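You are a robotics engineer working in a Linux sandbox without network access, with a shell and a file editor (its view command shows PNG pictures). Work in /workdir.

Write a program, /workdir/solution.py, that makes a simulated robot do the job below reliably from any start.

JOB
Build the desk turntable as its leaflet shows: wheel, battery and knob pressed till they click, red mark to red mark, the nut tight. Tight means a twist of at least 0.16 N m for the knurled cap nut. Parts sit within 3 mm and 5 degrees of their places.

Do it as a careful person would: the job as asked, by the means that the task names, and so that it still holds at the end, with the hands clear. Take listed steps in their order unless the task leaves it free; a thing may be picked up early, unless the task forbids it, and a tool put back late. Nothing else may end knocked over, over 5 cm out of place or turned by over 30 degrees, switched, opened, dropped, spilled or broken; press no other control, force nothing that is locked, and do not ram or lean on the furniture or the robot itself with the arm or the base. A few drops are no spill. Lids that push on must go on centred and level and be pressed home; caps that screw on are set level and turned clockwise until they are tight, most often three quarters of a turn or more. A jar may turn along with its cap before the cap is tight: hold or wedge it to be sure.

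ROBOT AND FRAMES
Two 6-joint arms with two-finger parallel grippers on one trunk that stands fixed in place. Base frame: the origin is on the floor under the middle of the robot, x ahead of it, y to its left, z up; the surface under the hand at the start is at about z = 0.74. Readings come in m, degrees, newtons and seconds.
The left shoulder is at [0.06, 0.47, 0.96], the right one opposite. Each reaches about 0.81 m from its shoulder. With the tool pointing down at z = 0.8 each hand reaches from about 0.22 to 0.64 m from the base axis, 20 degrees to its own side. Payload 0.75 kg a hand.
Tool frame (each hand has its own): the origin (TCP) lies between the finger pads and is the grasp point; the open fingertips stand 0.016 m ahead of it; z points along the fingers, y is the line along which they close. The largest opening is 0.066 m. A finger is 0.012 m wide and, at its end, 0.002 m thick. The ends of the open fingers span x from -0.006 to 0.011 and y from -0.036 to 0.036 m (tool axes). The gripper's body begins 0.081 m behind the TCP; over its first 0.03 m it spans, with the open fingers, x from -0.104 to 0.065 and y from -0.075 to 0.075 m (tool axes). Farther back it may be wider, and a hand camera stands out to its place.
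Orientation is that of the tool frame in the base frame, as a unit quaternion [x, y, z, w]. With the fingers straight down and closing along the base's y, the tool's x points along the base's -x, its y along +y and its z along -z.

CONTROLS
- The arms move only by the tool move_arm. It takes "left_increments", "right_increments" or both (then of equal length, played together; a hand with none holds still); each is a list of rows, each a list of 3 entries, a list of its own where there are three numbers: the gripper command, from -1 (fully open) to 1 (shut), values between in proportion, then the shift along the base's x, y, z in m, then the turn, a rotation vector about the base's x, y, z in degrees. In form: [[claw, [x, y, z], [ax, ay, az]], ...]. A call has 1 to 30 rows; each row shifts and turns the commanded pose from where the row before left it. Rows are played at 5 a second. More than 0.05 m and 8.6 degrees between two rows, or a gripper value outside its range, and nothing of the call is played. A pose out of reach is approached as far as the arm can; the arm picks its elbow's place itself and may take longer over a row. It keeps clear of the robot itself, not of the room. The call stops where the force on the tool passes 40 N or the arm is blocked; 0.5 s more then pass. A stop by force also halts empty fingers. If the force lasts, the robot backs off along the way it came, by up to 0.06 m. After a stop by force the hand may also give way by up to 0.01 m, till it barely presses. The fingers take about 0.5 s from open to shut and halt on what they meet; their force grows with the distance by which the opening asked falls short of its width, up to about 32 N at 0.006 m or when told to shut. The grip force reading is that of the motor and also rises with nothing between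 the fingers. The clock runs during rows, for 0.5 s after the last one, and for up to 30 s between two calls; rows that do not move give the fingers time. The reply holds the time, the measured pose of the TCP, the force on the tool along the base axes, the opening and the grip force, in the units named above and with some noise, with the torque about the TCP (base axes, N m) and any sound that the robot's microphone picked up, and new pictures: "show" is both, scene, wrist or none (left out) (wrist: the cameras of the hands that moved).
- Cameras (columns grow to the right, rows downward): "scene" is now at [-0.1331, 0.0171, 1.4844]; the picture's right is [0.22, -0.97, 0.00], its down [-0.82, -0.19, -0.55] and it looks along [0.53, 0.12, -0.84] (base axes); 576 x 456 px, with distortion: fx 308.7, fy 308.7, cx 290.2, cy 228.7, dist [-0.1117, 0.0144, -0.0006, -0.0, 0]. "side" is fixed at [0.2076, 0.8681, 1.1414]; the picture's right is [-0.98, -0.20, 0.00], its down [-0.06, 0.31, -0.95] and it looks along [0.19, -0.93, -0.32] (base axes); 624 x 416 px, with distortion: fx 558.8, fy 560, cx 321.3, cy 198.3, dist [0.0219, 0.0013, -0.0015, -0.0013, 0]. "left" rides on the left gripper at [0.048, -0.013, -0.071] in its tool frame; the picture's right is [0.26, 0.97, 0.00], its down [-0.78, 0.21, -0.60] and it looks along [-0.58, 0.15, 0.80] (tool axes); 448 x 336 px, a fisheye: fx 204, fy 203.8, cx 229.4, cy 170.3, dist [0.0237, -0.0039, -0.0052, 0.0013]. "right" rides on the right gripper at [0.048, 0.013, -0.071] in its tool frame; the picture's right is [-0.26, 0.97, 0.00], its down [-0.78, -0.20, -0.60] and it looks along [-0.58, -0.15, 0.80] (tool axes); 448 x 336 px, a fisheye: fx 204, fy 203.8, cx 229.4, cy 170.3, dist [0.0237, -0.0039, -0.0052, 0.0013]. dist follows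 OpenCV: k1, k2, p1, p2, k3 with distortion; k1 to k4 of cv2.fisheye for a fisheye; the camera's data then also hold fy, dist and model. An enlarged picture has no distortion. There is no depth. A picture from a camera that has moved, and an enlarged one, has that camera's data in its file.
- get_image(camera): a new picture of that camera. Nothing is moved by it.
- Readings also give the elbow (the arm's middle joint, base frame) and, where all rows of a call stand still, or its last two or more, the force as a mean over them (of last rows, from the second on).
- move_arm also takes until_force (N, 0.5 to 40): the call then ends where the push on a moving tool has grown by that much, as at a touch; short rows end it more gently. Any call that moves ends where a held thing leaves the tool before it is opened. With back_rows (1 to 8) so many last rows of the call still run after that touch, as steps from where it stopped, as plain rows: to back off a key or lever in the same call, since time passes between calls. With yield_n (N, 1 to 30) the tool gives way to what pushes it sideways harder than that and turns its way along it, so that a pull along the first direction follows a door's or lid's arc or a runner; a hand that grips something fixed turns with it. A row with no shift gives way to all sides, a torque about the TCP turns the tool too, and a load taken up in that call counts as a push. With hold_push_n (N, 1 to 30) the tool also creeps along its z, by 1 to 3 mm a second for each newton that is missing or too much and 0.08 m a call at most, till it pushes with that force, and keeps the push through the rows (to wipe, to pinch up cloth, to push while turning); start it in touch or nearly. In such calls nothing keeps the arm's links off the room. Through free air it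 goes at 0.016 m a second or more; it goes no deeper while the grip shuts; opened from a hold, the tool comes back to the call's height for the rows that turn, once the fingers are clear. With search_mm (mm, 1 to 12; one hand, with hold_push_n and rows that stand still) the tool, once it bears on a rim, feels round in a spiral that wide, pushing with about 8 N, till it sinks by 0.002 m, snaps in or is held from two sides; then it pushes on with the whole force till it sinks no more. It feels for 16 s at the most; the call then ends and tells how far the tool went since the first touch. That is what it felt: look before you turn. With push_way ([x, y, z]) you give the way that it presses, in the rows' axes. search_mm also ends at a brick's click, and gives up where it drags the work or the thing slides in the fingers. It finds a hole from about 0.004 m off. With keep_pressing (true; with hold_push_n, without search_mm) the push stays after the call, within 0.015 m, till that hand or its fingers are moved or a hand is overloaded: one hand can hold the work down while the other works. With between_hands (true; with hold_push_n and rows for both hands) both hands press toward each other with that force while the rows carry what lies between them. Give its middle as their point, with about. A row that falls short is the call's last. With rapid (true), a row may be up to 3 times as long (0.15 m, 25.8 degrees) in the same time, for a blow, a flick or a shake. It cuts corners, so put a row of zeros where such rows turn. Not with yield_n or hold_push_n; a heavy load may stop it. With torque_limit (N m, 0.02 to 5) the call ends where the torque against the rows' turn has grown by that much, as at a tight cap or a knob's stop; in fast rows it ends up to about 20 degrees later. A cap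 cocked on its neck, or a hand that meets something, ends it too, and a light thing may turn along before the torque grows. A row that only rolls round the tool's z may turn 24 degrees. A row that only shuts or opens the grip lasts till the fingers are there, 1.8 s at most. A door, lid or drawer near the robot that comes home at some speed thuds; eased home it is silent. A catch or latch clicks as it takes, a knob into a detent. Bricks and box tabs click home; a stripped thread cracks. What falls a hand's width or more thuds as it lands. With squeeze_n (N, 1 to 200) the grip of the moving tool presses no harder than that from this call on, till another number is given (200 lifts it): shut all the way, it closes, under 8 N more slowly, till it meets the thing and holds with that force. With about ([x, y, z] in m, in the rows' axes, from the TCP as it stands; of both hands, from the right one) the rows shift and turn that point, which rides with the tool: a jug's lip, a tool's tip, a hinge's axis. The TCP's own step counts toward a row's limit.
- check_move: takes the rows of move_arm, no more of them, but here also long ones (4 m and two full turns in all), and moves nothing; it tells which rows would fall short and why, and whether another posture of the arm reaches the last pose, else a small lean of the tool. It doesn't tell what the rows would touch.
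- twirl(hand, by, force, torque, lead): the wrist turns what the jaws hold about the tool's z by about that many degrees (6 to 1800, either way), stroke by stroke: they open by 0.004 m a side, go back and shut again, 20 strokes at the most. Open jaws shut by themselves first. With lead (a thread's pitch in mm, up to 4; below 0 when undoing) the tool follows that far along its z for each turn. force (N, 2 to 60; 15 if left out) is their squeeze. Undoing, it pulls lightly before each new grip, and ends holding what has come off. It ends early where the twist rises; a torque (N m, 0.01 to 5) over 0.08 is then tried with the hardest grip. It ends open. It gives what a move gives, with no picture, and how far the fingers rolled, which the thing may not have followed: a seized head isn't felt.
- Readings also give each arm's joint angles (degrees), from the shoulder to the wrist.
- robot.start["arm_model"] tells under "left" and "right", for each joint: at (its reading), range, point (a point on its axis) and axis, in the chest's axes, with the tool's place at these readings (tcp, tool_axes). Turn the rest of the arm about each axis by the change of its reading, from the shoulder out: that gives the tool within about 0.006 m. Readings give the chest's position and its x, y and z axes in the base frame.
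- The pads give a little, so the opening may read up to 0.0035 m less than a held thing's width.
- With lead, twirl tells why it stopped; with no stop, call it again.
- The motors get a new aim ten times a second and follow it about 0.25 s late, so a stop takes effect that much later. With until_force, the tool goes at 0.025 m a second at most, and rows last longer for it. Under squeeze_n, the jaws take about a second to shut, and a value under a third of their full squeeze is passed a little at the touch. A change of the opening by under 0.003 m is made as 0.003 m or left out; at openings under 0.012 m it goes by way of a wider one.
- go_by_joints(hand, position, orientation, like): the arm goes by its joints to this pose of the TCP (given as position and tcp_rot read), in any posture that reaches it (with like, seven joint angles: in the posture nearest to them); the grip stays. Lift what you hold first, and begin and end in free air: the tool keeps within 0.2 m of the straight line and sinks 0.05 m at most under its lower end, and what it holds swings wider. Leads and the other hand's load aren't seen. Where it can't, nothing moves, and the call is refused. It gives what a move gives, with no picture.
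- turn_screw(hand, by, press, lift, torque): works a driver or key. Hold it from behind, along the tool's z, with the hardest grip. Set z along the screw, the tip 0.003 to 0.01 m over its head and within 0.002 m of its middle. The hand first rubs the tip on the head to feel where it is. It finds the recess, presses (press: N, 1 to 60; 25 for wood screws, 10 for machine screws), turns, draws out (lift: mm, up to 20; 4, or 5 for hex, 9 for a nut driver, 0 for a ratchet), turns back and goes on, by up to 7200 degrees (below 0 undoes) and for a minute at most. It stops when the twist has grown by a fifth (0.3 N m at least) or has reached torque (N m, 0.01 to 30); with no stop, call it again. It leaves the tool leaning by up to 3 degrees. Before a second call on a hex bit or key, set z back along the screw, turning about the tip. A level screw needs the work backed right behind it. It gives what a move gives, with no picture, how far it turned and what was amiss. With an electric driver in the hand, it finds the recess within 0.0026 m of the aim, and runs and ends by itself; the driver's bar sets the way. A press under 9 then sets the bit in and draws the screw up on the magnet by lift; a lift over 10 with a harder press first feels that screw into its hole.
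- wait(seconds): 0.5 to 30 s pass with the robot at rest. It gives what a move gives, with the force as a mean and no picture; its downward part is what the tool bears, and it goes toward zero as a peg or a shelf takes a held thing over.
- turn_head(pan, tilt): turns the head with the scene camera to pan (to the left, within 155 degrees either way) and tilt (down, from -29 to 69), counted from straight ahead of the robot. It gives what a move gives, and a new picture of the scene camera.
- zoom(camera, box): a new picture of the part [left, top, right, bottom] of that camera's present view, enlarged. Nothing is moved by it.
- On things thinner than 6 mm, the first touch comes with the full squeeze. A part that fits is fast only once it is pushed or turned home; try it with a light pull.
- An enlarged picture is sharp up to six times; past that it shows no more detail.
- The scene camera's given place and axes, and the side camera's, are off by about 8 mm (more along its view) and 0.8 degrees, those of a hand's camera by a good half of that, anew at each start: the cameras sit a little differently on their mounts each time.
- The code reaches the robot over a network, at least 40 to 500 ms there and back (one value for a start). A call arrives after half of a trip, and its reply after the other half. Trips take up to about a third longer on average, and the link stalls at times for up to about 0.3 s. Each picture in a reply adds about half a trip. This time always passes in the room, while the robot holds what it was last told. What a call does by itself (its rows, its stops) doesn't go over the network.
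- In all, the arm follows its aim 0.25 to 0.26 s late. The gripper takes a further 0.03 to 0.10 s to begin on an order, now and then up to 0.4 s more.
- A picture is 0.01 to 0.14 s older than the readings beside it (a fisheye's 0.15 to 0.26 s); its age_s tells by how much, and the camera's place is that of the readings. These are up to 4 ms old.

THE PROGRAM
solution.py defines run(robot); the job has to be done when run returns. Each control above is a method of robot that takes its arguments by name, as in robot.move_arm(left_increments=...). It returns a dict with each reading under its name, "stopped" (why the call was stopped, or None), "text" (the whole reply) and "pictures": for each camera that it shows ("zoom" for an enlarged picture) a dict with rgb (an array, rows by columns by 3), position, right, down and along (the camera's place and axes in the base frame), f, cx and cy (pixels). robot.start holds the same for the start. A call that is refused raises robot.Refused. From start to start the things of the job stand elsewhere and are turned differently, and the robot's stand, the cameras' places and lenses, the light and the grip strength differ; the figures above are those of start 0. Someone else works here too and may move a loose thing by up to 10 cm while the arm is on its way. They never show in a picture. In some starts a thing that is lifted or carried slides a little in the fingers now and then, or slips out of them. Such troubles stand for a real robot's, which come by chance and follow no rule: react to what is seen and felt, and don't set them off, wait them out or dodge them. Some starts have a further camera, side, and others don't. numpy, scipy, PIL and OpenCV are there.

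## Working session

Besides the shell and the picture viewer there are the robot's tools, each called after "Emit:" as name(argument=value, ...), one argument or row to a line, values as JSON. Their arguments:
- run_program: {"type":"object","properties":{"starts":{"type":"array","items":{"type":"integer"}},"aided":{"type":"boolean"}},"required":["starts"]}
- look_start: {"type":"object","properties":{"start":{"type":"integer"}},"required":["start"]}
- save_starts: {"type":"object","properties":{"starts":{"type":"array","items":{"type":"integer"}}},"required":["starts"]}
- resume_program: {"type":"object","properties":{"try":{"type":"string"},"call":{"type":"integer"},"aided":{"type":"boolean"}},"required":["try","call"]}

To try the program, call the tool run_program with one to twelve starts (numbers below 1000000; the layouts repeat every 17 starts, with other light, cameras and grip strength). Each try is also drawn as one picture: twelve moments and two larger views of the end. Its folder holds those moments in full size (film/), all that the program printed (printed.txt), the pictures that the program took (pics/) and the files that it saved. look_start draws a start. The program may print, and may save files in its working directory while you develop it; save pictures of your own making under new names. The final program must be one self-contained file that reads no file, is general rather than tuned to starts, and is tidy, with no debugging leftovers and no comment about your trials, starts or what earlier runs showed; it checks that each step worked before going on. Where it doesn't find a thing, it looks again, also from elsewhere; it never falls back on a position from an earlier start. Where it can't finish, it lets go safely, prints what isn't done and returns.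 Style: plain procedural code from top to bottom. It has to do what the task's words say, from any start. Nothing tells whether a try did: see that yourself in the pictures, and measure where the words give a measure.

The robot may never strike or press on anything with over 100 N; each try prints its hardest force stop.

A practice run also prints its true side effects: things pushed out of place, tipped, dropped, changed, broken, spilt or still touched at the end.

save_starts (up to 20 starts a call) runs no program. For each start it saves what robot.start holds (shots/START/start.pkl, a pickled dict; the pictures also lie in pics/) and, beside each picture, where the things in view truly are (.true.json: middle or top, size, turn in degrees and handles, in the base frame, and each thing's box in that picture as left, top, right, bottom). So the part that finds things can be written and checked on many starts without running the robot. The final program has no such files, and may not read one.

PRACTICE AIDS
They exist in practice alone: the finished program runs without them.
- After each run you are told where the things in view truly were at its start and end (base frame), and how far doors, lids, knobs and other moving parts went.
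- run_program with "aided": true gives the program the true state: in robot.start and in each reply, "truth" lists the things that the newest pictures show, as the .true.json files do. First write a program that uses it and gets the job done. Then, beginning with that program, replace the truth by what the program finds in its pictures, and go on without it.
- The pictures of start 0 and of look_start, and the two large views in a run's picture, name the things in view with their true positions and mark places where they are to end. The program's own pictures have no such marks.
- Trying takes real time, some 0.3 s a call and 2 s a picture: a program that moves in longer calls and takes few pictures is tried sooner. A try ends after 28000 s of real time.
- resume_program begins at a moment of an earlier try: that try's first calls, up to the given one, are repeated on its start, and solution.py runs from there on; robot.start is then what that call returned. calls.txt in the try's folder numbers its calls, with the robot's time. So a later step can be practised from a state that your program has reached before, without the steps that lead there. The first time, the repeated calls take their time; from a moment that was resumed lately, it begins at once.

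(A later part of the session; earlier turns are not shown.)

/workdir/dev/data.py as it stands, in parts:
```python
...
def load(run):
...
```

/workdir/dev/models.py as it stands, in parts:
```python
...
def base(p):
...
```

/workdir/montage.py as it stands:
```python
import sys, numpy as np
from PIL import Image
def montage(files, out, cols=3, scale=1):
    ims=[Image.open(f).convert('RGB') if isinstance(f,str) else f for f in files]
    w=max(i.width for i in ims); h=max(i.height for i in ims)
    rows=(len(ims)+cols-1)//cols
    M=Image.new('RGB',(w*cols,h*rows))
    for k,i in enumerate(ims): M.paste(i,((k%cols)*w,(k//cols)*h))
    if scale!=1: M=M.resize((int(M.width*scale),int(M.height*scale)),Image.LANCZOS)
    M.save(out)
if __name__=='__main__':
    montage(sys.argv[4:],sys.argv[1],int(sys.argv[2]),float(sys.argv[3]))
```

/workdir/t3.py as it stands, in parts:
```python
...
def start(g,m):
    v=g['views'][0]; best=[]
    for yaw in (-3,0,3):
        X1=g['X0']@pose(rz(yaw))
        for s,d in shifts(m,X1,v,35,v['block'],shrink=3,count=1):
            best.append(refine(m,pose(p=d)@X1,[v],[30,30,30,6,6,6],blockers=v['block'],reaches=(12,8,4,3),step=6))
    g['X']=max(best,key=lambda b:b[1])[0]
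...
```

```bash
cd /workdir; cat dev/kin.py dev/vis.py
```

```text
import numpy as np
from scipy.spatial.transform import Rotation as Rot
SIDE={'left':1,'right':-1}
def rx(a):
    c,s=np.cos(np.radians(a)),np.sin(np.radians(a)); return np.array([[1,0,0],[0,c,-s],[0,s,c]])
def ry(a):
    c,s=np.cos(np.radians(a)),np.sin(np.radians(a)); return np.array([[c,0,s],[0,1,0],[-s,0,c]])
def rz(a):
    c,s=np.cos(np.radians(a)),np.sin(np.radians(a)); return np.array([[c,-s,0],[s,c,0],[0,0,1]])
def pose(R=np.eye(3),p=(0,0,0)):
    T=np.eye(4); T[:3,:3]=R; T[:3,3]=p; return T
inv=np.linalg.inv
HAND=199.7
def chain(h,q):
    s=-SIDE[h]
    sh=np.array([60,470*SIDE[h],960.])
    R1=rz(s*q[0]); R2=R1@ry(q[1]); el=sh+R2@[60,0,300]
    R3=R2@ry(q[2]-90); wr=el+R3@[300,0,0]
    R4=R3@rx(s*q[3]); R5=R4@ry(q[4]); R6=R5@rx(s*q[5])
    T=pose(R6@ry(90),wr+R6@[HAND,0,0])
    return T,el,[(sh,s*R1[:,2]),(sh,R1[:,1]),(el,R1[:,1]),(wr,s*R3[:,0]),(wr,R4[:,1]),(wr,s*R5[:,0])]
def fk(h,q): return chain(h,q)[0]
def ik(h,T):
    s=-SIDE[h]
    d=T[:3,3]-HAND*T[:3,2]-[60,470*SIDE[h],960]
    L=np.linalg.norm(d); U=np.hypot(60,300)
    if L>=U+300: return None
    a=np.degrees(np.arctan2(d[1],d[0]))
    el=np.degrees(np.arctan2(np.hypot(d[0],d[1]),d[2])-np.arccos((U*U+L*L-300**2)/(2*U*L)))
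    bend=np.degrees(np.arccos((L*L-U*U-300**2)/(2*U*300)))
    off=np.degrees(np.arctan2(60,300))
    q2=el-off; q3=bend+off
    W=(rz(a)@ry(q2+q3-90)).T@T[:3,:3]@ry(-90)
    q5=np.degrees(np.arccos(np.clip(W[0,0],-1,1)))
    q4=np.degrees(np.arctan2(W[1,0],-W[2,0])); q6=np.degrees(np.arctan2(W[0,1],W[0,2]))
    return np.array([s*a,q2,q3,s*q4,q5,s*q6])
def read_pose(r,h): return pose(Rot.from_quat(r[h+'_tcp_rot']).as_matrix(),np.array(r[h+'_position'])*1000)
def read_q(r,h): return np.array(r[h+'_joint angles'])[[0,1,3,4,5,6]]
def cam_pose(p):
    R=np.c_[p['right'],p['down'],p['along']]; u,_,v=np.linalg.svd(R)
    return pose(u@v,np.array(p['position'])*1000)
import numpy as np, cv2
from kin import *

def unit(v):
    return v/(np.linalg.norm(v,axis=-1,keepdims=True)+1e-12)
def apply(T,p):
    return np.asarray(p,float)@T[:3,:3].T+T[:3,3]

def loft(rings,solid=True):
    v=np.array(rings,float); w=np.roll(v,-1,1)
    mid=v.mean((0,1))
    side=unit(np.cross(w[1:]-v[:-1],v[1:]-w[:-1]))
    side*=np.sign((side*((v[:-1]+w[1:])/2-mid)).sum(-1,keepdims=True))
    caps=[unit(np.cross(r-r.mean(0),np.roll(r,-1,0)-r.mean(0)).sum(0)) for r in (v[0],v[-1])]
    caps=[np.tile(c*np.sign(c@(r.mean(0)-mid)),(1,v.shape[1],1)) for c,r in zip(caps,(v[0],v[-1]))]
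    face=np.concatenate([caps[0],side,caps[1]])
    edges=np.concatenate([np.stack([v,w,face[:-1],face[1:]],2).reshape(-1,4,3),
                          np.stack([v[:-1],v[1:],side,np.roll(side,1,1)],2).reshape(-1,4,3)])
    pts=v.reshape(-1,3)
    n=np.concatenate([caps[0][0,:1],caps[1][0,:1],side.reshape(-1,3)])
    return dict(edges=edges,solids=[(n,(pts@n.T).max(0),mid,np.linalg.norm(pts-mid,axis=1).max())] if solid else [])
def decal(ring,normal=(0,0,1),closed=True):
    v=np.array(ring,float); n=np.tile(unit(np.array(normal,float)),(len(v),1))
    e=np.stack([v,np.roll(v,-1,0),n,0*n],1)
    return dict(edges=e if closed else e[:-1],solids=[])
def circle(r,z,x=0,y=0,n=32):
    a=np.arange(n)*2*np.pi/n
    r=r/np.cos(np.pi/n)**0.67
    return np.c_[x+r*np.cos(a),y+r*np.sin(a),np.full(n,z)]
def rect(w,l,z,x=0,y=0,r=0,n=6):
    out=[]
    for k,(sx,sy) in enumerate([(1,1),(-1,1),(-1,-1),(1,-1)]):
        for a in (np.linspace(0,np.pi/2,n) if r else [0]):
            out.append([x+sx*(w/2-r)+r*np.cos(a+k*np.pi/2),y+sy*(l/2-r)+r*np.sin(a+k*np.pi/2),z])
    return np.array(out)
def lathe(profile,x=0,y=0,n=32):
    return loft([circle(r,z,x,y,n) for r,z in profile])
def block(w,l,z0,z1,x=0,y=0,r=0):
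    return loft([rect(w,l,z0,x,y,r),rect(w,l,z1,x,y,r)])
def moved(m,T):
    e=m['edges']@T[:3,:3].T; e[:,:2]+=T[:3,3]
    return dict(edges=e,solids=[(n@T[:3,:3].T,d+n@T[:3,:3].T@T[:3,3],apply(T,c),r) for n,d,c,r in m['solids']])
def join(*ms):
    return dict(edges=np.concatenate([m['edges'] for m in ms]),solids=[s for m in ms for s in m['solids']])

def hidden(P,eye,solids,grow=-0.12):
    out=np.zeros(len(P),bool); ray=eye-P; L=(ray*ray).sum(1)
    for n,d,c,r in solids:
        t=np.clip(((c-P)*ray).sum(1)/L,0,1)
        k=np.nonzero(~out&(np.linalg.norm(P+t[:,None]*ray-c,axis=1)<r+grow+1))[0]
        if not len(k): continue
        gap=d+grow-P[k]@n.T; rate=ray[k]@n.T
        t=gap/np.where(np.abs(rate)<1e-9,1e-9,rate)
        out[k]=np.maximum(np.where(rate<=-1e-9,t,0).max(1),0)<np.minimum(np.where(rate>-1e-9,t,1).min(1),1)
    return out
def project(view,P):
    c=(P-view['C'][:3,3])@view['C'][:3,:3]
    return view['f']*c[...,:2]/np.maximum(c[...,2:],1e-3)+view['c']
def outline(m,X,view,blockers=(),step=4,ids=False):
    eye=apply(inv(X),view['C'][:3,3]); a,b,n1,n2=m['edges'].transpose(1,0,2)
    d=eye-(a+b)/2; u=unit(d); f1=(n1*u).sum(1); f2=(n2*u).sum(1)
    flat=np.abs(n2).sum(1)==0
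    use=np.where(flat,f1>0.12,((f1>0)!=(f2>0))|((f1>0)&((n1*n2).sum(1)<0.9)))
    length=use*np.linalg.norm(np.cross(b-a,u),axis=1)*view['f']/np.linalg.norm(d,axis=1)/step
    end=np.cumsum(length); at=np.arange(0.5,end[-1]); k=np.searchsorted(end,at); t=(1-(end[k]-at)/length[k])[:,None]
    P=a[k]+t*(b[k]-a[k]); W=apply(X,P); uv=project(view,W); H,Wd=view['rgb'].shape[:2]
    ok=(uv>3).all(1)&(uv<[Wd-4,H-4]).all(1)&((W-view['C'][:3,3])@view['C'][:3,2]>10)
    ok[ok]=~hidden(P[ok],eye,m['solids'])
    for bm in blockers:
        ok[ok]=~hidden(W[ok],view['C'][:3,3],bm['solids'],bm.get('grow',0.5))
    tan=unit(project(view,W+0.1*unit(b[k]-a[k])@X[:3,:3].T)-uv)
    res=P[ok],uv[ok],np.c_[-tan[ok,1],tan[ok,0]]
    return res+(k[ok],t[ok]) if ids else res
def make_view(p,D=np.eye(4)):
    return dict(rgb=p['rgb'],img=cv2.GaussianBlur(p['rgb'].astype('f4'),(0,0),0.8),C=cam_pose(p)@D,f=p['f'],c=np.array([p['cx']-0.5,p['cy']-0.5]))
def peaks(view,uv,nrm,reach,least=1.6,keep=4):
    s=np.arange(-reach-2,reach+3); tan=np.c_[nrm[:,1],-nrm[:,0]]; prof=0
    for t in (-3,-1.5,0,1.5,3):
        g=(uv[:,None]+s[:,None]*nrm[:,None]+t*tan[:,None]).astype('f4')
        prof=prof+cv2.remap(view['img'],g[...,0],g[...,1],cv2.INTER_LINEAR,borderMode=cv2.BORDER_REPLICATE)/5
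    g=np.linalg.norm(prof[:,2:]-prof[:,:-2],axis=2)/3.5
    l,c,r=g[:,:-2],g[:,1:-1],g[:,2:]
    power=np.where((c>l)&(c>=r)&(c>least),c,0)
    at=s[2:-2]+0.5*(l-r)/np.minimum(l-2*c+r,-1e-6)
    k=np.argsort(-power,1)[:,:keep]
    power=np.take_along_axis(power,k,1)
    return np.where(power>0.12*power[:,:1],np.take_along_axis(at,k,1),1e3),power
def twist(X,x,about):
    R=Rot.from_rotvec(x[3:],degrees=True).as_matrix()
    return pose(R,about+x[:3]-R@about)@X
def offset(X,X0,about):
    D=X@inv(X0)
    return np.r_[apply(D,about)-about,Rot.from_matrix(D[:3,:3]).as_rotvec(degrees=True)]
def jac(view,W,nrm,about):
    C=view['C']; c=(W-C[:3,3])@C[:3,:3]
    g=np.c_[nrm,-(nrm*c[:,:2]).sum(1)/c[:,2]]*view['f']/c[:,2:]@C[:3,:3].T
    return np.c_[g,np.cross(W-about,g)*np.pi/180]
def refine(m,X,views,sigma,X0=None,blockers=(),reaches=(8,4,3),step=4):
    X0=X if X0 is None else X0
    mid=m['edges'][:,0].mean(0)
    prior=np.diag(1/np.array(sigma,float)**2) if np.ndim(sigma)==1 else sigma
    for reach in reaches:
        data=[]
        for v in views:
            P,uv,nrm=outline(m,X,v,blockers,step)
            if len(P)>3: data.append((v,P,uv,nrm)+peaks(v,uv,nrm,reach))
        if not data: return X,0,0,prior
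        for scale in np.geomspace(reach/2,max(0.6,reach/6),6):
            about=apply(X,mid); A=prior.copy(); b=-prior@offset(X,X0,apply(X0,mid)); res=[]
            for v,P,uv,nrm,at,power in data:
                W=apply(X,P); e=at-((project(v,W)-uv)*nrm).sum(1)[:,None]
                w=np.minimum(power/6,1)/(1+(e/scale)**2)**2
                k=w.argmax(1)[:,None]; e=np.take_along_axis(e,k,1)[:,0]; w=np.take_along_axis(w,k,1)[:,0]
                J=jac(v,W,nrm,about); A+=J.T@(J*w[:,None]); b+=J.T@(w*e); res.append(e)
            X=twist(X,np.linalg.solve(A,b),about)
    res=np.concatenate(res)
    return X,float(np.exp(-res**2/2).mean()),len(res),A
def edge_maps(view,shrink):
    if ('maps',shrink) not in view:
        im=cv2.resize(view['img'],None,fx=1/shrink,fy=1/shrink,interpolation=cv2.INTER_AREA)
        gx,gy=cv2.Sobel(im,cv2.CV_32F,1,0)/8,cv2.Sobel(im,cv2.CV_32F,0,1)/8
        xx,xy,yy=(gx*gx).mean(2),(gx*gy).mean(2),(gy*gy).mean(2)
        ang=np.arctan2(2*xy,xx-yy); power=np.sqrt(xx+yy); power=power/(power+4)
        maps=np.array([cv2.GaussianBlur(power*np.maximum(np.cos(ang-a),0)**2,(0,0),0.9) for a in np.arange(12)*np.pi/6])
        view['maps',shrink]=maps-0.7*np.array([cv2.blur(k,(9,9)) for k in maps])
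    return view['maps',shrink]
def shifts(m,X,view,radius,blockers=(),shrink=2,count=3):
    P,uv,nrm=outline(m,X,view,blockers,step=2*shrink)
    if len(P)<8: return []
    centre=apply(X,P.mean(0)); depth=(centre-view['C'][:3,3])@view['C'][:3,2]
    R=int(radius*view['f']/depth/shrink)+1
    maps=np.pad(edge_maps(view,shrink),((0,0),(R,R),(R,R)))
    bins=np.round(np.arctan2(nrm[:,1],nrm[:,0])*12/np.pi).astype(int)%12
    ij=np.round((uv+0.5)/shrink-0.5).astype(int); score=np.zeros((2*R+1,2*R+1),'f4')
    for k,(x,y) in zip(bins,ij): score+=maps[k,y:y+2*R+1,x:x+2*R+1]
    top=np.argwhere(score>=cv2.dilate(score,np.ones((5,5))))
    top=top[np.argsort(-score[top[:,0],top[:,1]])[:count]]
    return [(score[y,x]/len(P),view['C'][:3,:2]@(np.array([x,y])-R)*shrink*depth/view['f']) for y,x in top]
def draw(m,X,view,blockers=(),scale=2,im=None,col=(255,0,255)):
    if im is None: im=cv2.resize(view['rgb'],None,fx=scale,fy=scale,interpolation=cv2.INTER_CUBIC)
    P,uv,n=outline(m,X,view,blockers,step=3)
    for u in (uv+0.5)*scale-0.5: cv2.circle(im,(int(u[0]*16),int(u[1]*16)),12,col,-1,cv2.LINE_AA,4)
    return im
```

```bash
cd /workdir; cat dev/models.py dev/parfit.py dev/data.py dev/x1.py
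```

```text
from vis import *
BASE0=dict(H=12,r=12,ch=0.8,sx=-45,sr=5,sh=69,tr=4,th=81,fr=52,gap=14,ct=5,cw=15,fz=26,ft=35,sl=6,st=11,to=16.5,
  mx=41,mw=29,px=51,py=34,pr=3,ph=25,pc=1,bx=101,by=25,bw=23,bl=51,kx=101,ky=-48,kr=3,kh=25,r0=53,r1=59.5,rw=22)
def base(p):
    g=type('P',(),p)
    parts=[loft([rect(250,150,0,r=g.r),rect(250,150,g.H-g.ch,r=g.r),rect(250-2*g.ch,150-2*g.ch,g.H,r=g.r-g.ch)]),
      lathe([(g.sr,g.H),(g.sr,g.sh-0.7),(g.sr-0.7,g.sh)],g.sx),lathe([(g.tr,g.sh),(g.tr,g.th-1.3),(g.tr-1.3,g.th)],g.sx),
      decal(rect(g.mw,g.mw,g.H+.01,g.mx)),decal(rect(g.bw,g.bl,g.H+.01,g.bx,g.by)),decal(rect(g.rw,g.r1-g.r0,g.H+0.1,g.bx,(g.r0+g.r1)/2))]
    for x,y,r,h in ((g.px,g.py,g.pr,g.ph),(g.px,-g.py,g.pr,g.ph),(g.kx,g.ky,g.kr,g.kh)):
        parts.append(lathe([(r,g.H),(r,h-g.pc),(r-g.pc,h)],x,y,n=20))
    for a in (180,60,-60):
        T=pose(rz(a),[g.sx,0,0])@pose(p=[g.fr,0,0])
        for s in (-1,1):
            x=s*(g.gap+g.ct)/2
            parts.append(moved(block(g.ct,g.cw,g.H,g.fz,x),T))
            for t in (-1,1):
                parts.append(moved(loft([rect(g.ct,(g.cw-g.sl)/2,g.fz,x,t*(g.cw+g.sl)/4),rect(g.ct,(g.to-g.st)/2,g.ft,x,t*(g.to+g.st)/4)]),T))
    return join(*parts)
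FING0=dict(tx0=-2.5,tx1=7.7,ty=0,tt=0.8,tz=16,rx0=-17,rx1=20,ry=3.9,ry1=3.9,ro=20,ox1=19,hz=1,hx=2.5,hy=1.4,h0=-8,h1=12)
def wire(*pts):
    return decal(pts,(0.6,0,-0.8),closed=False)
def finger(g):
    a=np.array([g['tx0'],g['ty'],16]); b=np.array([g['tx1'],g['ty'],g['tz']]); c=np.array([g['tx1'],g['tt'],g['tz']])
    return join(wire([g['rx0'],g['ry'],-25],a,b,[g['rx1'],g['ry1'],-25]),wire(c,c+([g['ox1'],g['ro'],-25]-c)*0.8))
def fingers(p,w):
    return join(*[moved(finger(p),pose(np.diag([1,s,1]),[0,s*w/2,0])) for s in (1,-1)])
from scipy.spatial import ConvexHull
def hull(pts):
    pts=np.array(pts,float); eq=np.unique(ConvexHull(pts).equations.round(6),axis=0); mid=(pts.min(0)+pts.max(0))/2
    return dict(edges=np.zeros((0,4,3)),solids=[(eq[:,:3],-eq[:,3],mid,np.linalg.norm(pts-mid,axis=1).max())])
FWIRE=join(wire([-16.66,3.91,-25],[-2.5,0.07,16],[7.76,0.15,17.4],[14.3,16.3,-16.5]))
FSOLID=join(hull([[-2.5,0,16],[7.8,0,17.4],[7.8,1,17.4],[-2.5,1,16],[-20,5,-35],[22,5,-35],[-14,25,-35],[18,25,-35]]),
            hull([[-20,5,-33],[21,5,-29],[-14,25,-33],[19,24,-27],[26,5,-36],[26,24,-35],[28,5,-45],[28,26,-45],[-24,6,-45],[-24,26,-45],[22,7,-81],[22,26,-81],[-20,7,-81],[-20,26,-81]]))
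def pair(m,w): return join(*[moved(m,pose(np.diag([1,s,1]),[0,s*w/2,0])) for s in (1,-1)])
from vis import *
def parfit(build,p,free,groups,rounds=(6,4,3,3),psig=2.0,sig=(30,30,30,6,6,6),verbose=True,step=4):
    """groups: list of dict(views, X, blockers, [X0, sig]); optimises params in `free` and all X"""
    p=dict(p); p0=dict(p)
    for g in groups: g.setdefault('X0',g['X'].copy())
    for reach in rounds:
        cache={}
        def get(key):
            if key not in cache:
                m=build(p,*key); dE=[]
                for k in free:
                    q=dict(p); q[k]+=0.01; dE.append((build(q,*key)['edges'][:,:2]-m['edges'][:,:2])/0.01)
                cache[key]=m,np.array(dE)
            return cache[key]
        mid=get(groups[0]['views'][0].get('key',()))[0]['edges'][:,0].mean(0)
        for g in groups:
            g['data']=[]
            for v in g['views']:
                m,dE=get(v.get('key',()))
                P,uv,nrm,k,t=outline(m,g['X'],v,g.get('blockers',()),step,ids=True)
                if len(P)<4: continue
                dP=dE[:,k,0]*(1-t)+dE[:,k,1]*t
                g['data'].append((v,P,uv,nrm,dP)+peaks(v,uv,nrm,reach))
        dp=np.zeros(len(free))
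        for scale in np.geomspace(reach/2,max(0.5,reach/6),5):
            S=np.eye(len(free))/psig**2; s=-S@(np.array([p[k]-p0[k] for k in free])+dp); keep=[]; res=[]
            for g in groups:
                X=g['X']; about=apply(X,mid); A=np.diag(1/np.array(g.get('sig',sig),float)**2); b=-A@offset(X,g['X0'],apply(g['X0'],mid)); B=np.zeros((6,len(free))); r=[]
                for v,P,uv,nrm,dP,at,power in g['data']:
                    W=apply(X,P+np.tensordot(dp,dP,1)); e=at-((project(v,W)-uv)*nrm).sum(1)[:,None]
                    w=np.minimum(power/6,1)/(1+(e/scale)**2)**2
                    k=w.argmax(1)[:,None]; e=np.take_along_axis(e,k,1)[:,0]; w=np.take_along_axis(w,k,1)[:,0]
                    J=jac(v,W,nrm,about); Jp=np.einsum('pnk,nk->np',dP,J[:,:3]@X[:3,:3])
                    A+=J.T@(J*w[:,None]); b+=J.T@(w*e); B+=J.T@(Jp*w[:,None]); S+=Jp.T@(Jp*w[:,None]); s+=Jp.T@(w*e); r.append(e)
                Ai=inv(A); S-=B.T@Ai@B; s-=B.T@Ai@b; keep.append((Ai,b,B,about))
                r=np.concatenate(r) if r else np.array([9.]); g['q']=np.exp(-r**2/2).mean(); res.append(r)
            d=np.linalg.solve(S,s); dp+=d
            for g,(Ai,b,B,about) in zip(groups,keep): g['X']=twist(g['X'],Ai@(b-B@d),about)
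        for k,d in zip(free,dp): p[k]+=d
        res=np.concatenate(res)
    if verbose: print('q',np.exp(-res**2/2).mean().round(3),' '.join(f'{k}={p[k]:.2f}' for k in free))
    return p
from models import *; from parfit import *
import pickle
from PIL import Image
import sys; sys.path.insert(0,'/workdir')
from montage import montage
np.set_printoptions(precision=2,suppress=True,linewidth=200)
RUNS=('005_start0','005_start9','005_start15','006_start4','006_start15')
def load(run):
    L=pickle.load(open(f'/workdir/runs/{run}/log.pkl','rb')); k=RUNS.index(run)
    Xs=pickle.load(open('/workdir/dev/fing.pkl','rb'))[1]; D={}
    for j,h in enumerate(SIDE):
        l=[l for l in L if l['name']=='zoom' and l['tag']=='fingers '+h][0]
        C=inv(read_pose(l['last'],h))@cam_pose(l['r']['pictures']['zoom'])
        D[h]=(inv(C)@inv(Xs[2*k+j])@C, inv(Xs[2*k+j])@C)
    out=[]
    for i,l in enumerate(L):
        if l['name']!='zoom': continue
        h=l['k']['camera']; p=l['r']['pictures']['zoom']
        v=make_view(p,D[h][0]) if h in SIDE else make_view(p)
        v.update(tag=l['tag'],i=i,cam=h,last=l['last'],truth=l['r'].get('truth'),cmd=l['cmd'],block=[])
        if h in SIDE:
            v['T']=v['C']@inv(D[h][1]); v['block']=[moved(pair(FSOLID,l['last'][h+'_gripper_width']*1000),v['T'])]
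        out.append(v)
    return out
import numpy as np, pickle, time, cv2
from kin import *
LOG=[]
def down(yaw=0,tilt=0):
    return rz(yaw)@ry(-tilt)@np.diag([-1.,1,-1])
class X:
    def __init__(s,robot):
        s.r=robot; s.last=robot.start
        s.cmd={h:read_pose(robot.start,h) for h in SIDE}
        s.g={'left':-1,'right':-1}
        s.cam={h:inv(read_pose(robot.start,h))@cam_pose(robot.start['pictures'][h]) for h in SIDE}
        s.intr=dict(robot.start['pictures']); s.tag=''
        s.truth={}
        for t in robot.start.get('truth',[]): s.truth.setdefault(t['name'],[]).append(t)
        LOG.append(dict(name='start',r=robot.start,tag='start'))
    def call(s,name,**k):
        t=time.time(); r=getattr(s.r,name)(**k)
        if 'left_position' in r: s.last=r
        if 'scene' in r.get('pictures',{}): s.intr['scene']=r['pictures']['scene']
        LOG.append(dict(name=name,k=k,r=r,cmd={h:T.copy() for h,T in s.cmd.items()},dt=time.time()-t,tag=s.tag,last={a:b for a,b in s.last.items() if a not in('pictures','truth','text')}))
        return r
    def go(s,h,p,R,step=40,still=0,quiet=False,**k):
        T0=s.cmd[h]; d=np.array(p)-T0[:3,3]; w=Rot.from_matrix(R@T0[:3,:3].T).as_rotvec(degrees=True)
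        n=int(max(1,np.ceil(np.linalg.norm(d)/step),np.ceil(np.linalg.norm(w)/8)))
        rows=[[s.g[h],(d/n/1000).tolist(),(w/n).tolist()]]*n+[[s.g[h],[0,0,0],[0,0,0]]]*still
        s.cmd[h]=pose(R,p)
        while rows:
            r=s.call('move_arm',**{h+'_increments':rows[:30]},**k); rows=rows[30:]
        T=read_pose(r,h)
        if not quiet: print(h,np.round(p,1),'err',np.round(T[:3,3]-p,1),np.round(Rot.from_matrix(T[:3,:3]@R.T).as_rotvec(degrees=True),1),'F',r[h+'_wrist_force'],'q',r[h+'_joint angles'],r['stopped'],r['time_s'])
        return r
    def look(s,c,P,rad):
        p=s.intr[c]
        C=cam_pose(p) if c in('scene','side') else read_pose(s.last,c)@s.cam[c]
        d=C[:3,:3].T@(np.array(P)-C[:3,3]); n=d[:2]/d[2]; w=rad/d[2]
        pts=np.array([[n[0]-w,n[1]],[n[0],n[1]-w],[n[0]+w,n[1]],[n[0],n[1]+w]])
        r=np.linalg.norm(pts,axis=1,keepdims=True)+1e-9
        if p['model']=='fisheye': pts=pts*np.arctan(r)/r
        else: pts=pts*(1+p['dist'][0]*r*r+p['dist'][1]*r**4)
        uv=pts*p['f']+[p['cx'],p['cy']]; H,W=p['rgb'].shape[:2]
        box=[int(np.clip(uv[0,0],0,W-10)),int(np.clip(uv[1,1],0,H-10)),int(np.clip(uv[2,0],10,W)),int(np.clip(uv[3,1],10,H))]
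        return s.call('zoom',camera=c,box=box)
def save():
    pickle.dump(LOG,open('log.pkl','wb'))
```

```bash
cd /workdir; ls start0/pics shots/0 shots/0/pics; cat shots/0/pics/*scene*.true.json | head -c 3500; python3 -c "
import pickle
s=pickle.load(open('shots/0/start.pkl','rb'))
print(s.keys()); print({k:(v if k!='rgb' else v.shape) for k,v in s['pictures']['left'].items()})
print(pickle.load(open('dev/base.pkl','rb'))[0])
"
```

```text
shots/0:
pics
start.pkl

shots/0/pics:
000_left.json
000_left.png
000_left.true.json
000_right.json
000_right.png
000_right.true.json
000_scene.json
000_scene.png
000_scene.true.json
000_side.json
000_side.png
000_side.true.json

start0/pics:
000_left.json
000_left.png
000_right.json
000_right.png
000_scene.json
000_scene.png
000_side.json
000_side.png
{"time_s": 0.0, "things": [{"name": "turntable base", "centre": [0.54, 0.07, 0.781], "size": [0.25, 0.15, 0.081], "yaw": -92.0, "tilt": 0, "foot_top_z": [0.74, 0.821], "box": [280, 153, 365, 202]}, {"name": "roller", "centre": [0.498, 0.353, 0.752], "size": [0.026, 0.024, 0.024], "yaw": -3.0, "tilt": 0, "foot_top_z": [0.74, 0.764], "box": [232, 167, 240, 174]}, {"name": "roller", "centre": [0.425, 0.349, 0.752], "size": [0.026, 0.024, 0.024], "yaw": 26.0, "tilt": 0, "foot_top_z": [0.74, 0.764], "box": [225, 184, 233, 191]}, {"name": "roller", "centre": [0.439, 0.22, 0.753], "size": [0.026, 0.024, 0.024], "yaw": 10.0, "tilt": 90, "foot_top_z": [0.74, 0.766], "box": [266, 187, 275, 195]}, {"name": "brass bearing", "centre": [0.367, 0.147, 0.754], "size": [0.026, 0.026, 0.027], "yaw": -140.0, "tilt": 0, "foot_top_z": [0.74, 0.767], "box": [283, 207, 292, 220]}, {"name": "stepper motor", "centre": [0.395, 0.082, 0.76], "size": [0.028, 0.028, 0.04], "yaw": -71.0, "tilt": 0, "foot_top_z":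 [0.74, 0.78], "box": [306, 202, 317, 216]}, {"name": "dotted platter", "centre": [0.503, -0.162, 0.755], "size": [0.14, 0.14, 0.03], "yaw": -92.0, "tilt": 0, "foot_top_z": [0.74, 0.77], "box": [371, 181, 417, 217]}, {"name": "wheel guard", "centre": [0.373, -0.143, 0.768], "size": [0.036, 0.082, 0.056], "yaw": -143.0, "tilt": 0, "foot_top_z": [0.74, 0.796], "box": [374, 215, 404, 241]}, {"name": "drive wheel", "centre": [0.315, -0.06, 0.747], "size": [0.03, 0.03, 0.014], "yaw": 167.0, "tilt": 0, "foot_top_z": [0.74, 0.754], "box": [351, 237, 362, 248]}, {"name": "knurled cap nut", "centre": [0.288, -0.01, 0.748], "size": [0.028, 0.028, 0.016], "yaw": 14.0, "tilt": 0, "foot_top_z": [0.74, 0.756], "box": [331, 242, 342, 253]}, {"name": "battery pack", "centre": [0.385, 0.009, 0.751], "size": [0.022, 0.05, 0.03], "yaw": -29.0, "tilt": 90, "foot_top_z": [0.74, 0.762], "box": [325, 208, 346, 227]}, {"name": "speed knob", "centre": [0.303, 0.171, 0.75], "size": [0.022, 0.022, 0.02], "yaw": 161.0, "tilt": 0, "foot_top_z": [0.74, 0.76], "box": [271, 226, 278, 236]}, {"name": "white plug", "centre": [0.346, -0.329, 0.746], "size": [0.02, 0.012, 0.046], "yaw": 0.0, "tilt": 90, "foot_top_z": [0.74, 0.752], "box": [442, 247, 459, 256]}, {"name": "white plug", "centre": [0.3, -0.329, 0.746], "size": [0.02, 0.012, 0.046], "yaw": 0.0, "tilt": 90, "foot_top_z": [0.74, 0.752], "box": [443, 261, 460, 271]}, {"name": "green plug", "centre": [0.405, -0.329, 0.745], "size": [0.017, 0.011, 0.046], "yaw": 0.0, "tilt": 90, "foot_top_z": [0.74, 0.751], "box": [441, 231, 457, 238]}, {"name": "green plug", "centre": [0.451, -0.329, 0.745], "size": [0.017, 0.011, 0.046], "yaw": 0.0, "tilt": 90, "foot_top_z": [0.74, 0.751], "box": [440, 218, 457, 226]}]}dict_keys(['stopped', 'text', 'time_s', 'left_position',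 'left_tcp_rot', 'left_wrist_force', 'left_wrist_torque', 'left_gripper_width', 'left_grasp_force', 'left_joint angles', 'left_elbow', 'right_position', 'right_tcp_rot', 'right_wrist_force', 'right_wrist_torque', 'right_gripper_width', 'right_grasp_force', 'right_joint angles', 'right_elbow', 'chest position', 'chest axes', 'head pan, tilt', 'pictures', 'arm_model'])
{'position': array([0.2645, 0.1537, 1.163 ]), 'right': array([-0.2539,  0.9672,  0.0106]), 'down': array([0.7821, 0.1988, 0.5906]), 'along': array([ 0.5691,  0.1582, -0.8069]), 'f': 204.0, 'cx': 229.4, 'cy': 170.3, 'fy': 203.8, 'dist': array([ 0.0237, -0.0039, -0.0052,  0.0013]), 'model': 'fisheye', 'age_s': 0.188, 'rgb': (336, 448, 3)}
{'H': np.float64(13.837669475574353), 'r': np.float64(12.41294973999978), 'ch': np.float64(-0.0034907085068865812), 'sx': np.float64(-45.099740329850725), 'sr': np.float64(4.969466207377647), 'sh': np.float64(70.14429594118425), 'tr': np.float64(4.040500647871896), 'th': np.float64(80.76907307616825), 'fr': np.float64(49.96972982729173), 'gap': np.float64(13.600325511291826), 'ct': np.float64(4.981693275771718), 'cw': np.float64(15.69598675166473), 'fz': np.float64(25.607009427973928), 'ft': np.float64(34.91242923058584), 'sl': np.float64(4.692155875293438), 'st': np.float64(10.338886398398516), 'to': np.float64(16.171373964142287), 'mx': np.float64(40.2616545127074), 'mw': np.float64(28.48904652692463), 'px': np.float64(49.898269592467464), 'py': np.float64(32.98758396022448), 'pr': np.float64(2.914882139657875), 'ph': np.float64(27.1353587616119), 'pc': np.float64(0.036068643773944156), 'bx': np.float64(99.99385378157776), 'by': np.float64(24.97757095898785), 'bw': np.float64(22.593626267170233), 'bl': np.float64(50.29226619192079), 'kx': np.float64(100.03905706139636), 'ky':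 np.float64(-47.86111330720324), 'kr': np.float64(2.8271341052514987), 'kh': np.float64(25.122728579197926), 'r0': np.float64(53.46197185842255), 'r1': np.float64(59.78687776471766), 'rw': np.float64(22.17484766779543)}
```

View /workdir/start0/pics/000_scene.png

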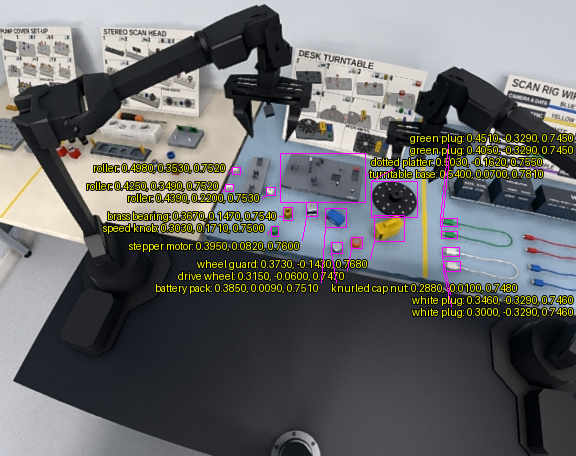

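```bash
cd /workdir; ls -t v | head -40; cd dev; python3 -c "
from data import *
for run in ('006_start15','006_start4'):
    V=load(run)
    for v in V: print(run[-2:],v['i'],v['cam'],v['tag'],round(v['f']))
" | awk '{printf "%s | ", $0} END{print ""}' | cut -c1-6000
```

```text
a.png
b.png
15 6 scene gripper 1487 | 15 8 scene gripper 1487 | 15 10 scene gripper 1455 | 15 12 scene gripper 1455 | 15 14 scene gripper 1487 | 15 16 scene gripper 1487 | 15 18 scene gripper 1487 | 15 20 scene gripper 1472 | 15 22 scene gripper 1487 | 15 24 scene gripper 1487 | 15 26 scene gripper 1487 | 15 28 scene gripper 1487 | 15 33 scene scene 907 | 15 34 scene scene 908 | 15 36 left roller left [0.347, 0.247, 0.752] 1069 | 15 38 left roller left [0.347, 0.247, 0.752] 1063 | 15 40 left roller left [0.347, 0.247, 0.752] 1073 | 15 42 left roller left [0.585, 0.245, 0.752] 1025 | 15 44 left roller left [0.585, 0.245, 0.752] 1032 | 15 46 left roller left [0.585, 0.245, 0.752] 1030 | 15 48 left roller left [0.522, 0.19, 0.751] 1022 | 15 50 left roller left [0.522, 0.19, 0.751] 1040 | 15 52 left roller left [0.522, 0.19, 0.751] 1043 | 15 54 left roller holder left [0.473, 0.235, 0.756] 320 | 15 56 left roller holder left [0.473, 0.235, 0.756] 337 | 15 58 left roller holder left [0.473, 0.235, 0.756] 338 | 15 60 left brass bearing left [0.279, 0.056, 0.754] 1001 | 15 62 left brass bearing left [0.279, 0.056, 0.754] 1004 | 15 64 left brass bearing left [0.279, 0.056, 0.754] 986 | 15 66 left stepper motor left [0.332, 0.072, 0.76] 840 | 15 68 left stepper motor left [0.332, 0.072, 0.76] 846 | 15 70 left stepper motor left [0.332, 0.072, 0.76] 839 | 15 73 right drive wheel right [0.305, -0.035, 0.747] 1008 | 15 75 right drive wheel right [0.305, -0.035, 0.747] 1034 | 15 77 right drive wheel right [0.305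, -0.035, 0.747] 1044 | 15 79 right knurled cap nut right [0.378, -0.183, 0.748] 1022 | 15 81 right knurled cap nut right [0.378, -0.183, 0.748] 1071 | 15 83 right knurled cap nut right [0.378, -0.183, 0.748] 1084 | 15 85 right speed knob right [0.314, -0.191, 0.75] 1102 | 15 87 right speed knob right [0.314, -0.191, 0.75] 1163 | 15 89 right speed knob right [0.314, -0.191, 0.75] 1167 | 15 91 right battery pack right [0.319, -0.13, 0.751] 805 | 15 93 right battery pack right [0.319, -0.13, 0.751] 807 | 15 95 right battery pack right [0.319, -0.13, 0.751] 810 | 15 98 left wheel guard left [0.27, 0.243, 0.768] 619 | 15 100 left wheel guard left [0.27, 0.243, 0.768] 608 | 15 102 left wheel guard left [0.27, 0.243, 0.768] 603 | 15 105 right dotted platter right [0.52, -0.213, 0.755] 310 | 15 107 right dotted platter right [0.52, -0.213, 0.755] 324 | 15 109 right dotted platter right [0.52, -0.213, 0.755] 325 | 15 112 left fingers left 345 | 15 113 left fingers left 104 | 15 115 left fingers left 345 | 15 117 left fingers left 345 | 15 119 left fingers left 345 | 15 122 right fingers right 345 | 15 123 right fingers right 104 | 15 125 right fingers right 345 | 15 127 right fingers right 345 | 15 129 right fingers right 345 | t4 4 scene scene 914 | t4 5 scene scene 908 | t4 7 left roller left [0.61, 0.177, 0.764] 1042 | t4 9 left roller left [0.61, 0.177, 0.764] 976 | t4 11 left roller left [0.493, 0.17, 0.764] 920 | t4 13 left roller left [0.493, 0.17, 0.764] 1016 | t4 15 left roller left [0.493, 0.17, 0.764] 986 | t4 17 left roller left [0.44, 0.242, 0.752] 998 | t4 19 left roller left [0.44, 0.242, 0.752] 1048 | t4 21 left roller left [0.44, 0.242, 0.752] 1060 | t4 23 left roller holder left [0.523, 0.185, 0.756] 342 | t4 25 left roller holder left [0.523, 0.185, 0.756] 341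 | t4 27 left roller holder left [0.523, 0.185, 0.756] 332 | t4 29 left brass bearing left [0.306, 0.173, 0.754] 962 | t4 31 left brass bearing left [0.306, 0.173, 0.754] 1004 | t4 33 left brass bearing left [0.306, 0.173, 0.754] 990 | t4 35 left stepper motor left [0.349, 0.003, 0.76] 836 | t4 37 left stepper motor left [0.349, 0.003, 0.76] 839 | t4 39 left stepper motor left [0.349, 0.003, 0.76] 831 | t4 41 left drive wheel left [0.436, 0.097, 0.747] 1054 | t4 43 left drive wheel left [0.436, 0.097, 0.747] 1025 | t4 45 left drive wheel left [0.436, 0.097, 0.747] 1011 | t4 48 right knurled cap nut right [0.406, -0.213, 0.748] 1062 | t4 50 right knurled cap nut right [0.406, -0.213, 0.748] 1073 | t4 52 right knurled cap nut right [0.406, -0.213, 0.748] 1092 | t4 54 right speed knob right [0.317, -0.174, 0.75] 1112 | t4 56 right speed knob right [0.317, -0.174, 0.75] 1167 | t4 58 right speed knob right [0.317, -0.174, 0.75] 1172 | t4 60 right battery pack right [0.445, -0.155, 0.751] 809 | t4 62 right battery pack right [0.445, -0.155, 0.751] 817 | t4 64 right battery pack right [0.445, -0.155, 0.751] 821 | t4 66 right wheel guard right [0.423, -0.02, 0.768] 598 | t4 68 right wheel guard right [0.423, -0.02, 0.768] 613 | t4 70 right wheel guard right [0.423, -0.02, 0.768] 607 | t4 72 right dotted platter right [0.59, -0.272, 0.755] 323 | t4 74 right dotted platter right [0.59, -0.272, 0.755] 328 | t4 76 right dotted platter right [0.59, -0.272, 0.755] 327 | t4 79 left fingers left 345 | t4 80 left fingers left 104 | t4 82 left fingers left 345 | t4 84 left fingers left 345 | t4 86 left fingers left 345 | t4 89 right fingers right 345 | t4 90 right fingers right 104 | t4 92 right fingers right 345 | t4 94 right fingers right 345 | t4 96 right fingers right 345 | 
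```

```bash
cd /workdir/dev; python3 -c "
from data import *
V=load('006_start4')
ims=[Image.fromarray(v['rgb']) for v in V if v['i'] in (7,13,17,29,33,35,39,41,45,48,52,54,58,60,62,64,66,68,70,74)]
montage(ims,'/workdir/v/a.png',5,0.75)
"; ls /workdir/runs/003_start0/pics | head -50
```

```text
000_left.json
000_left.png
000_right.json
000_right.png
000_scene.json
000_scene.png
000_side.json
000_side.png
001_left.json
001_left.png
001_right.json
001_right.png
001_scene.json
001_scene.png
002_scene.json
002_scene.png
003_zoom.json
003_zoom.png
004_zoom.json
004_zoom.png
005_zoom.json
005_zoom.png
006_zoom.json
006_zoom.png
007_zoom.json
007_zoom.png
008_zoom.json
008_zoom.png
009_zoom.json
009_zoom.png
010_zoom.json
010_zoom.png
011_zoom.json
011_zoom.png
012_zoom.json
012_zoom.png
```

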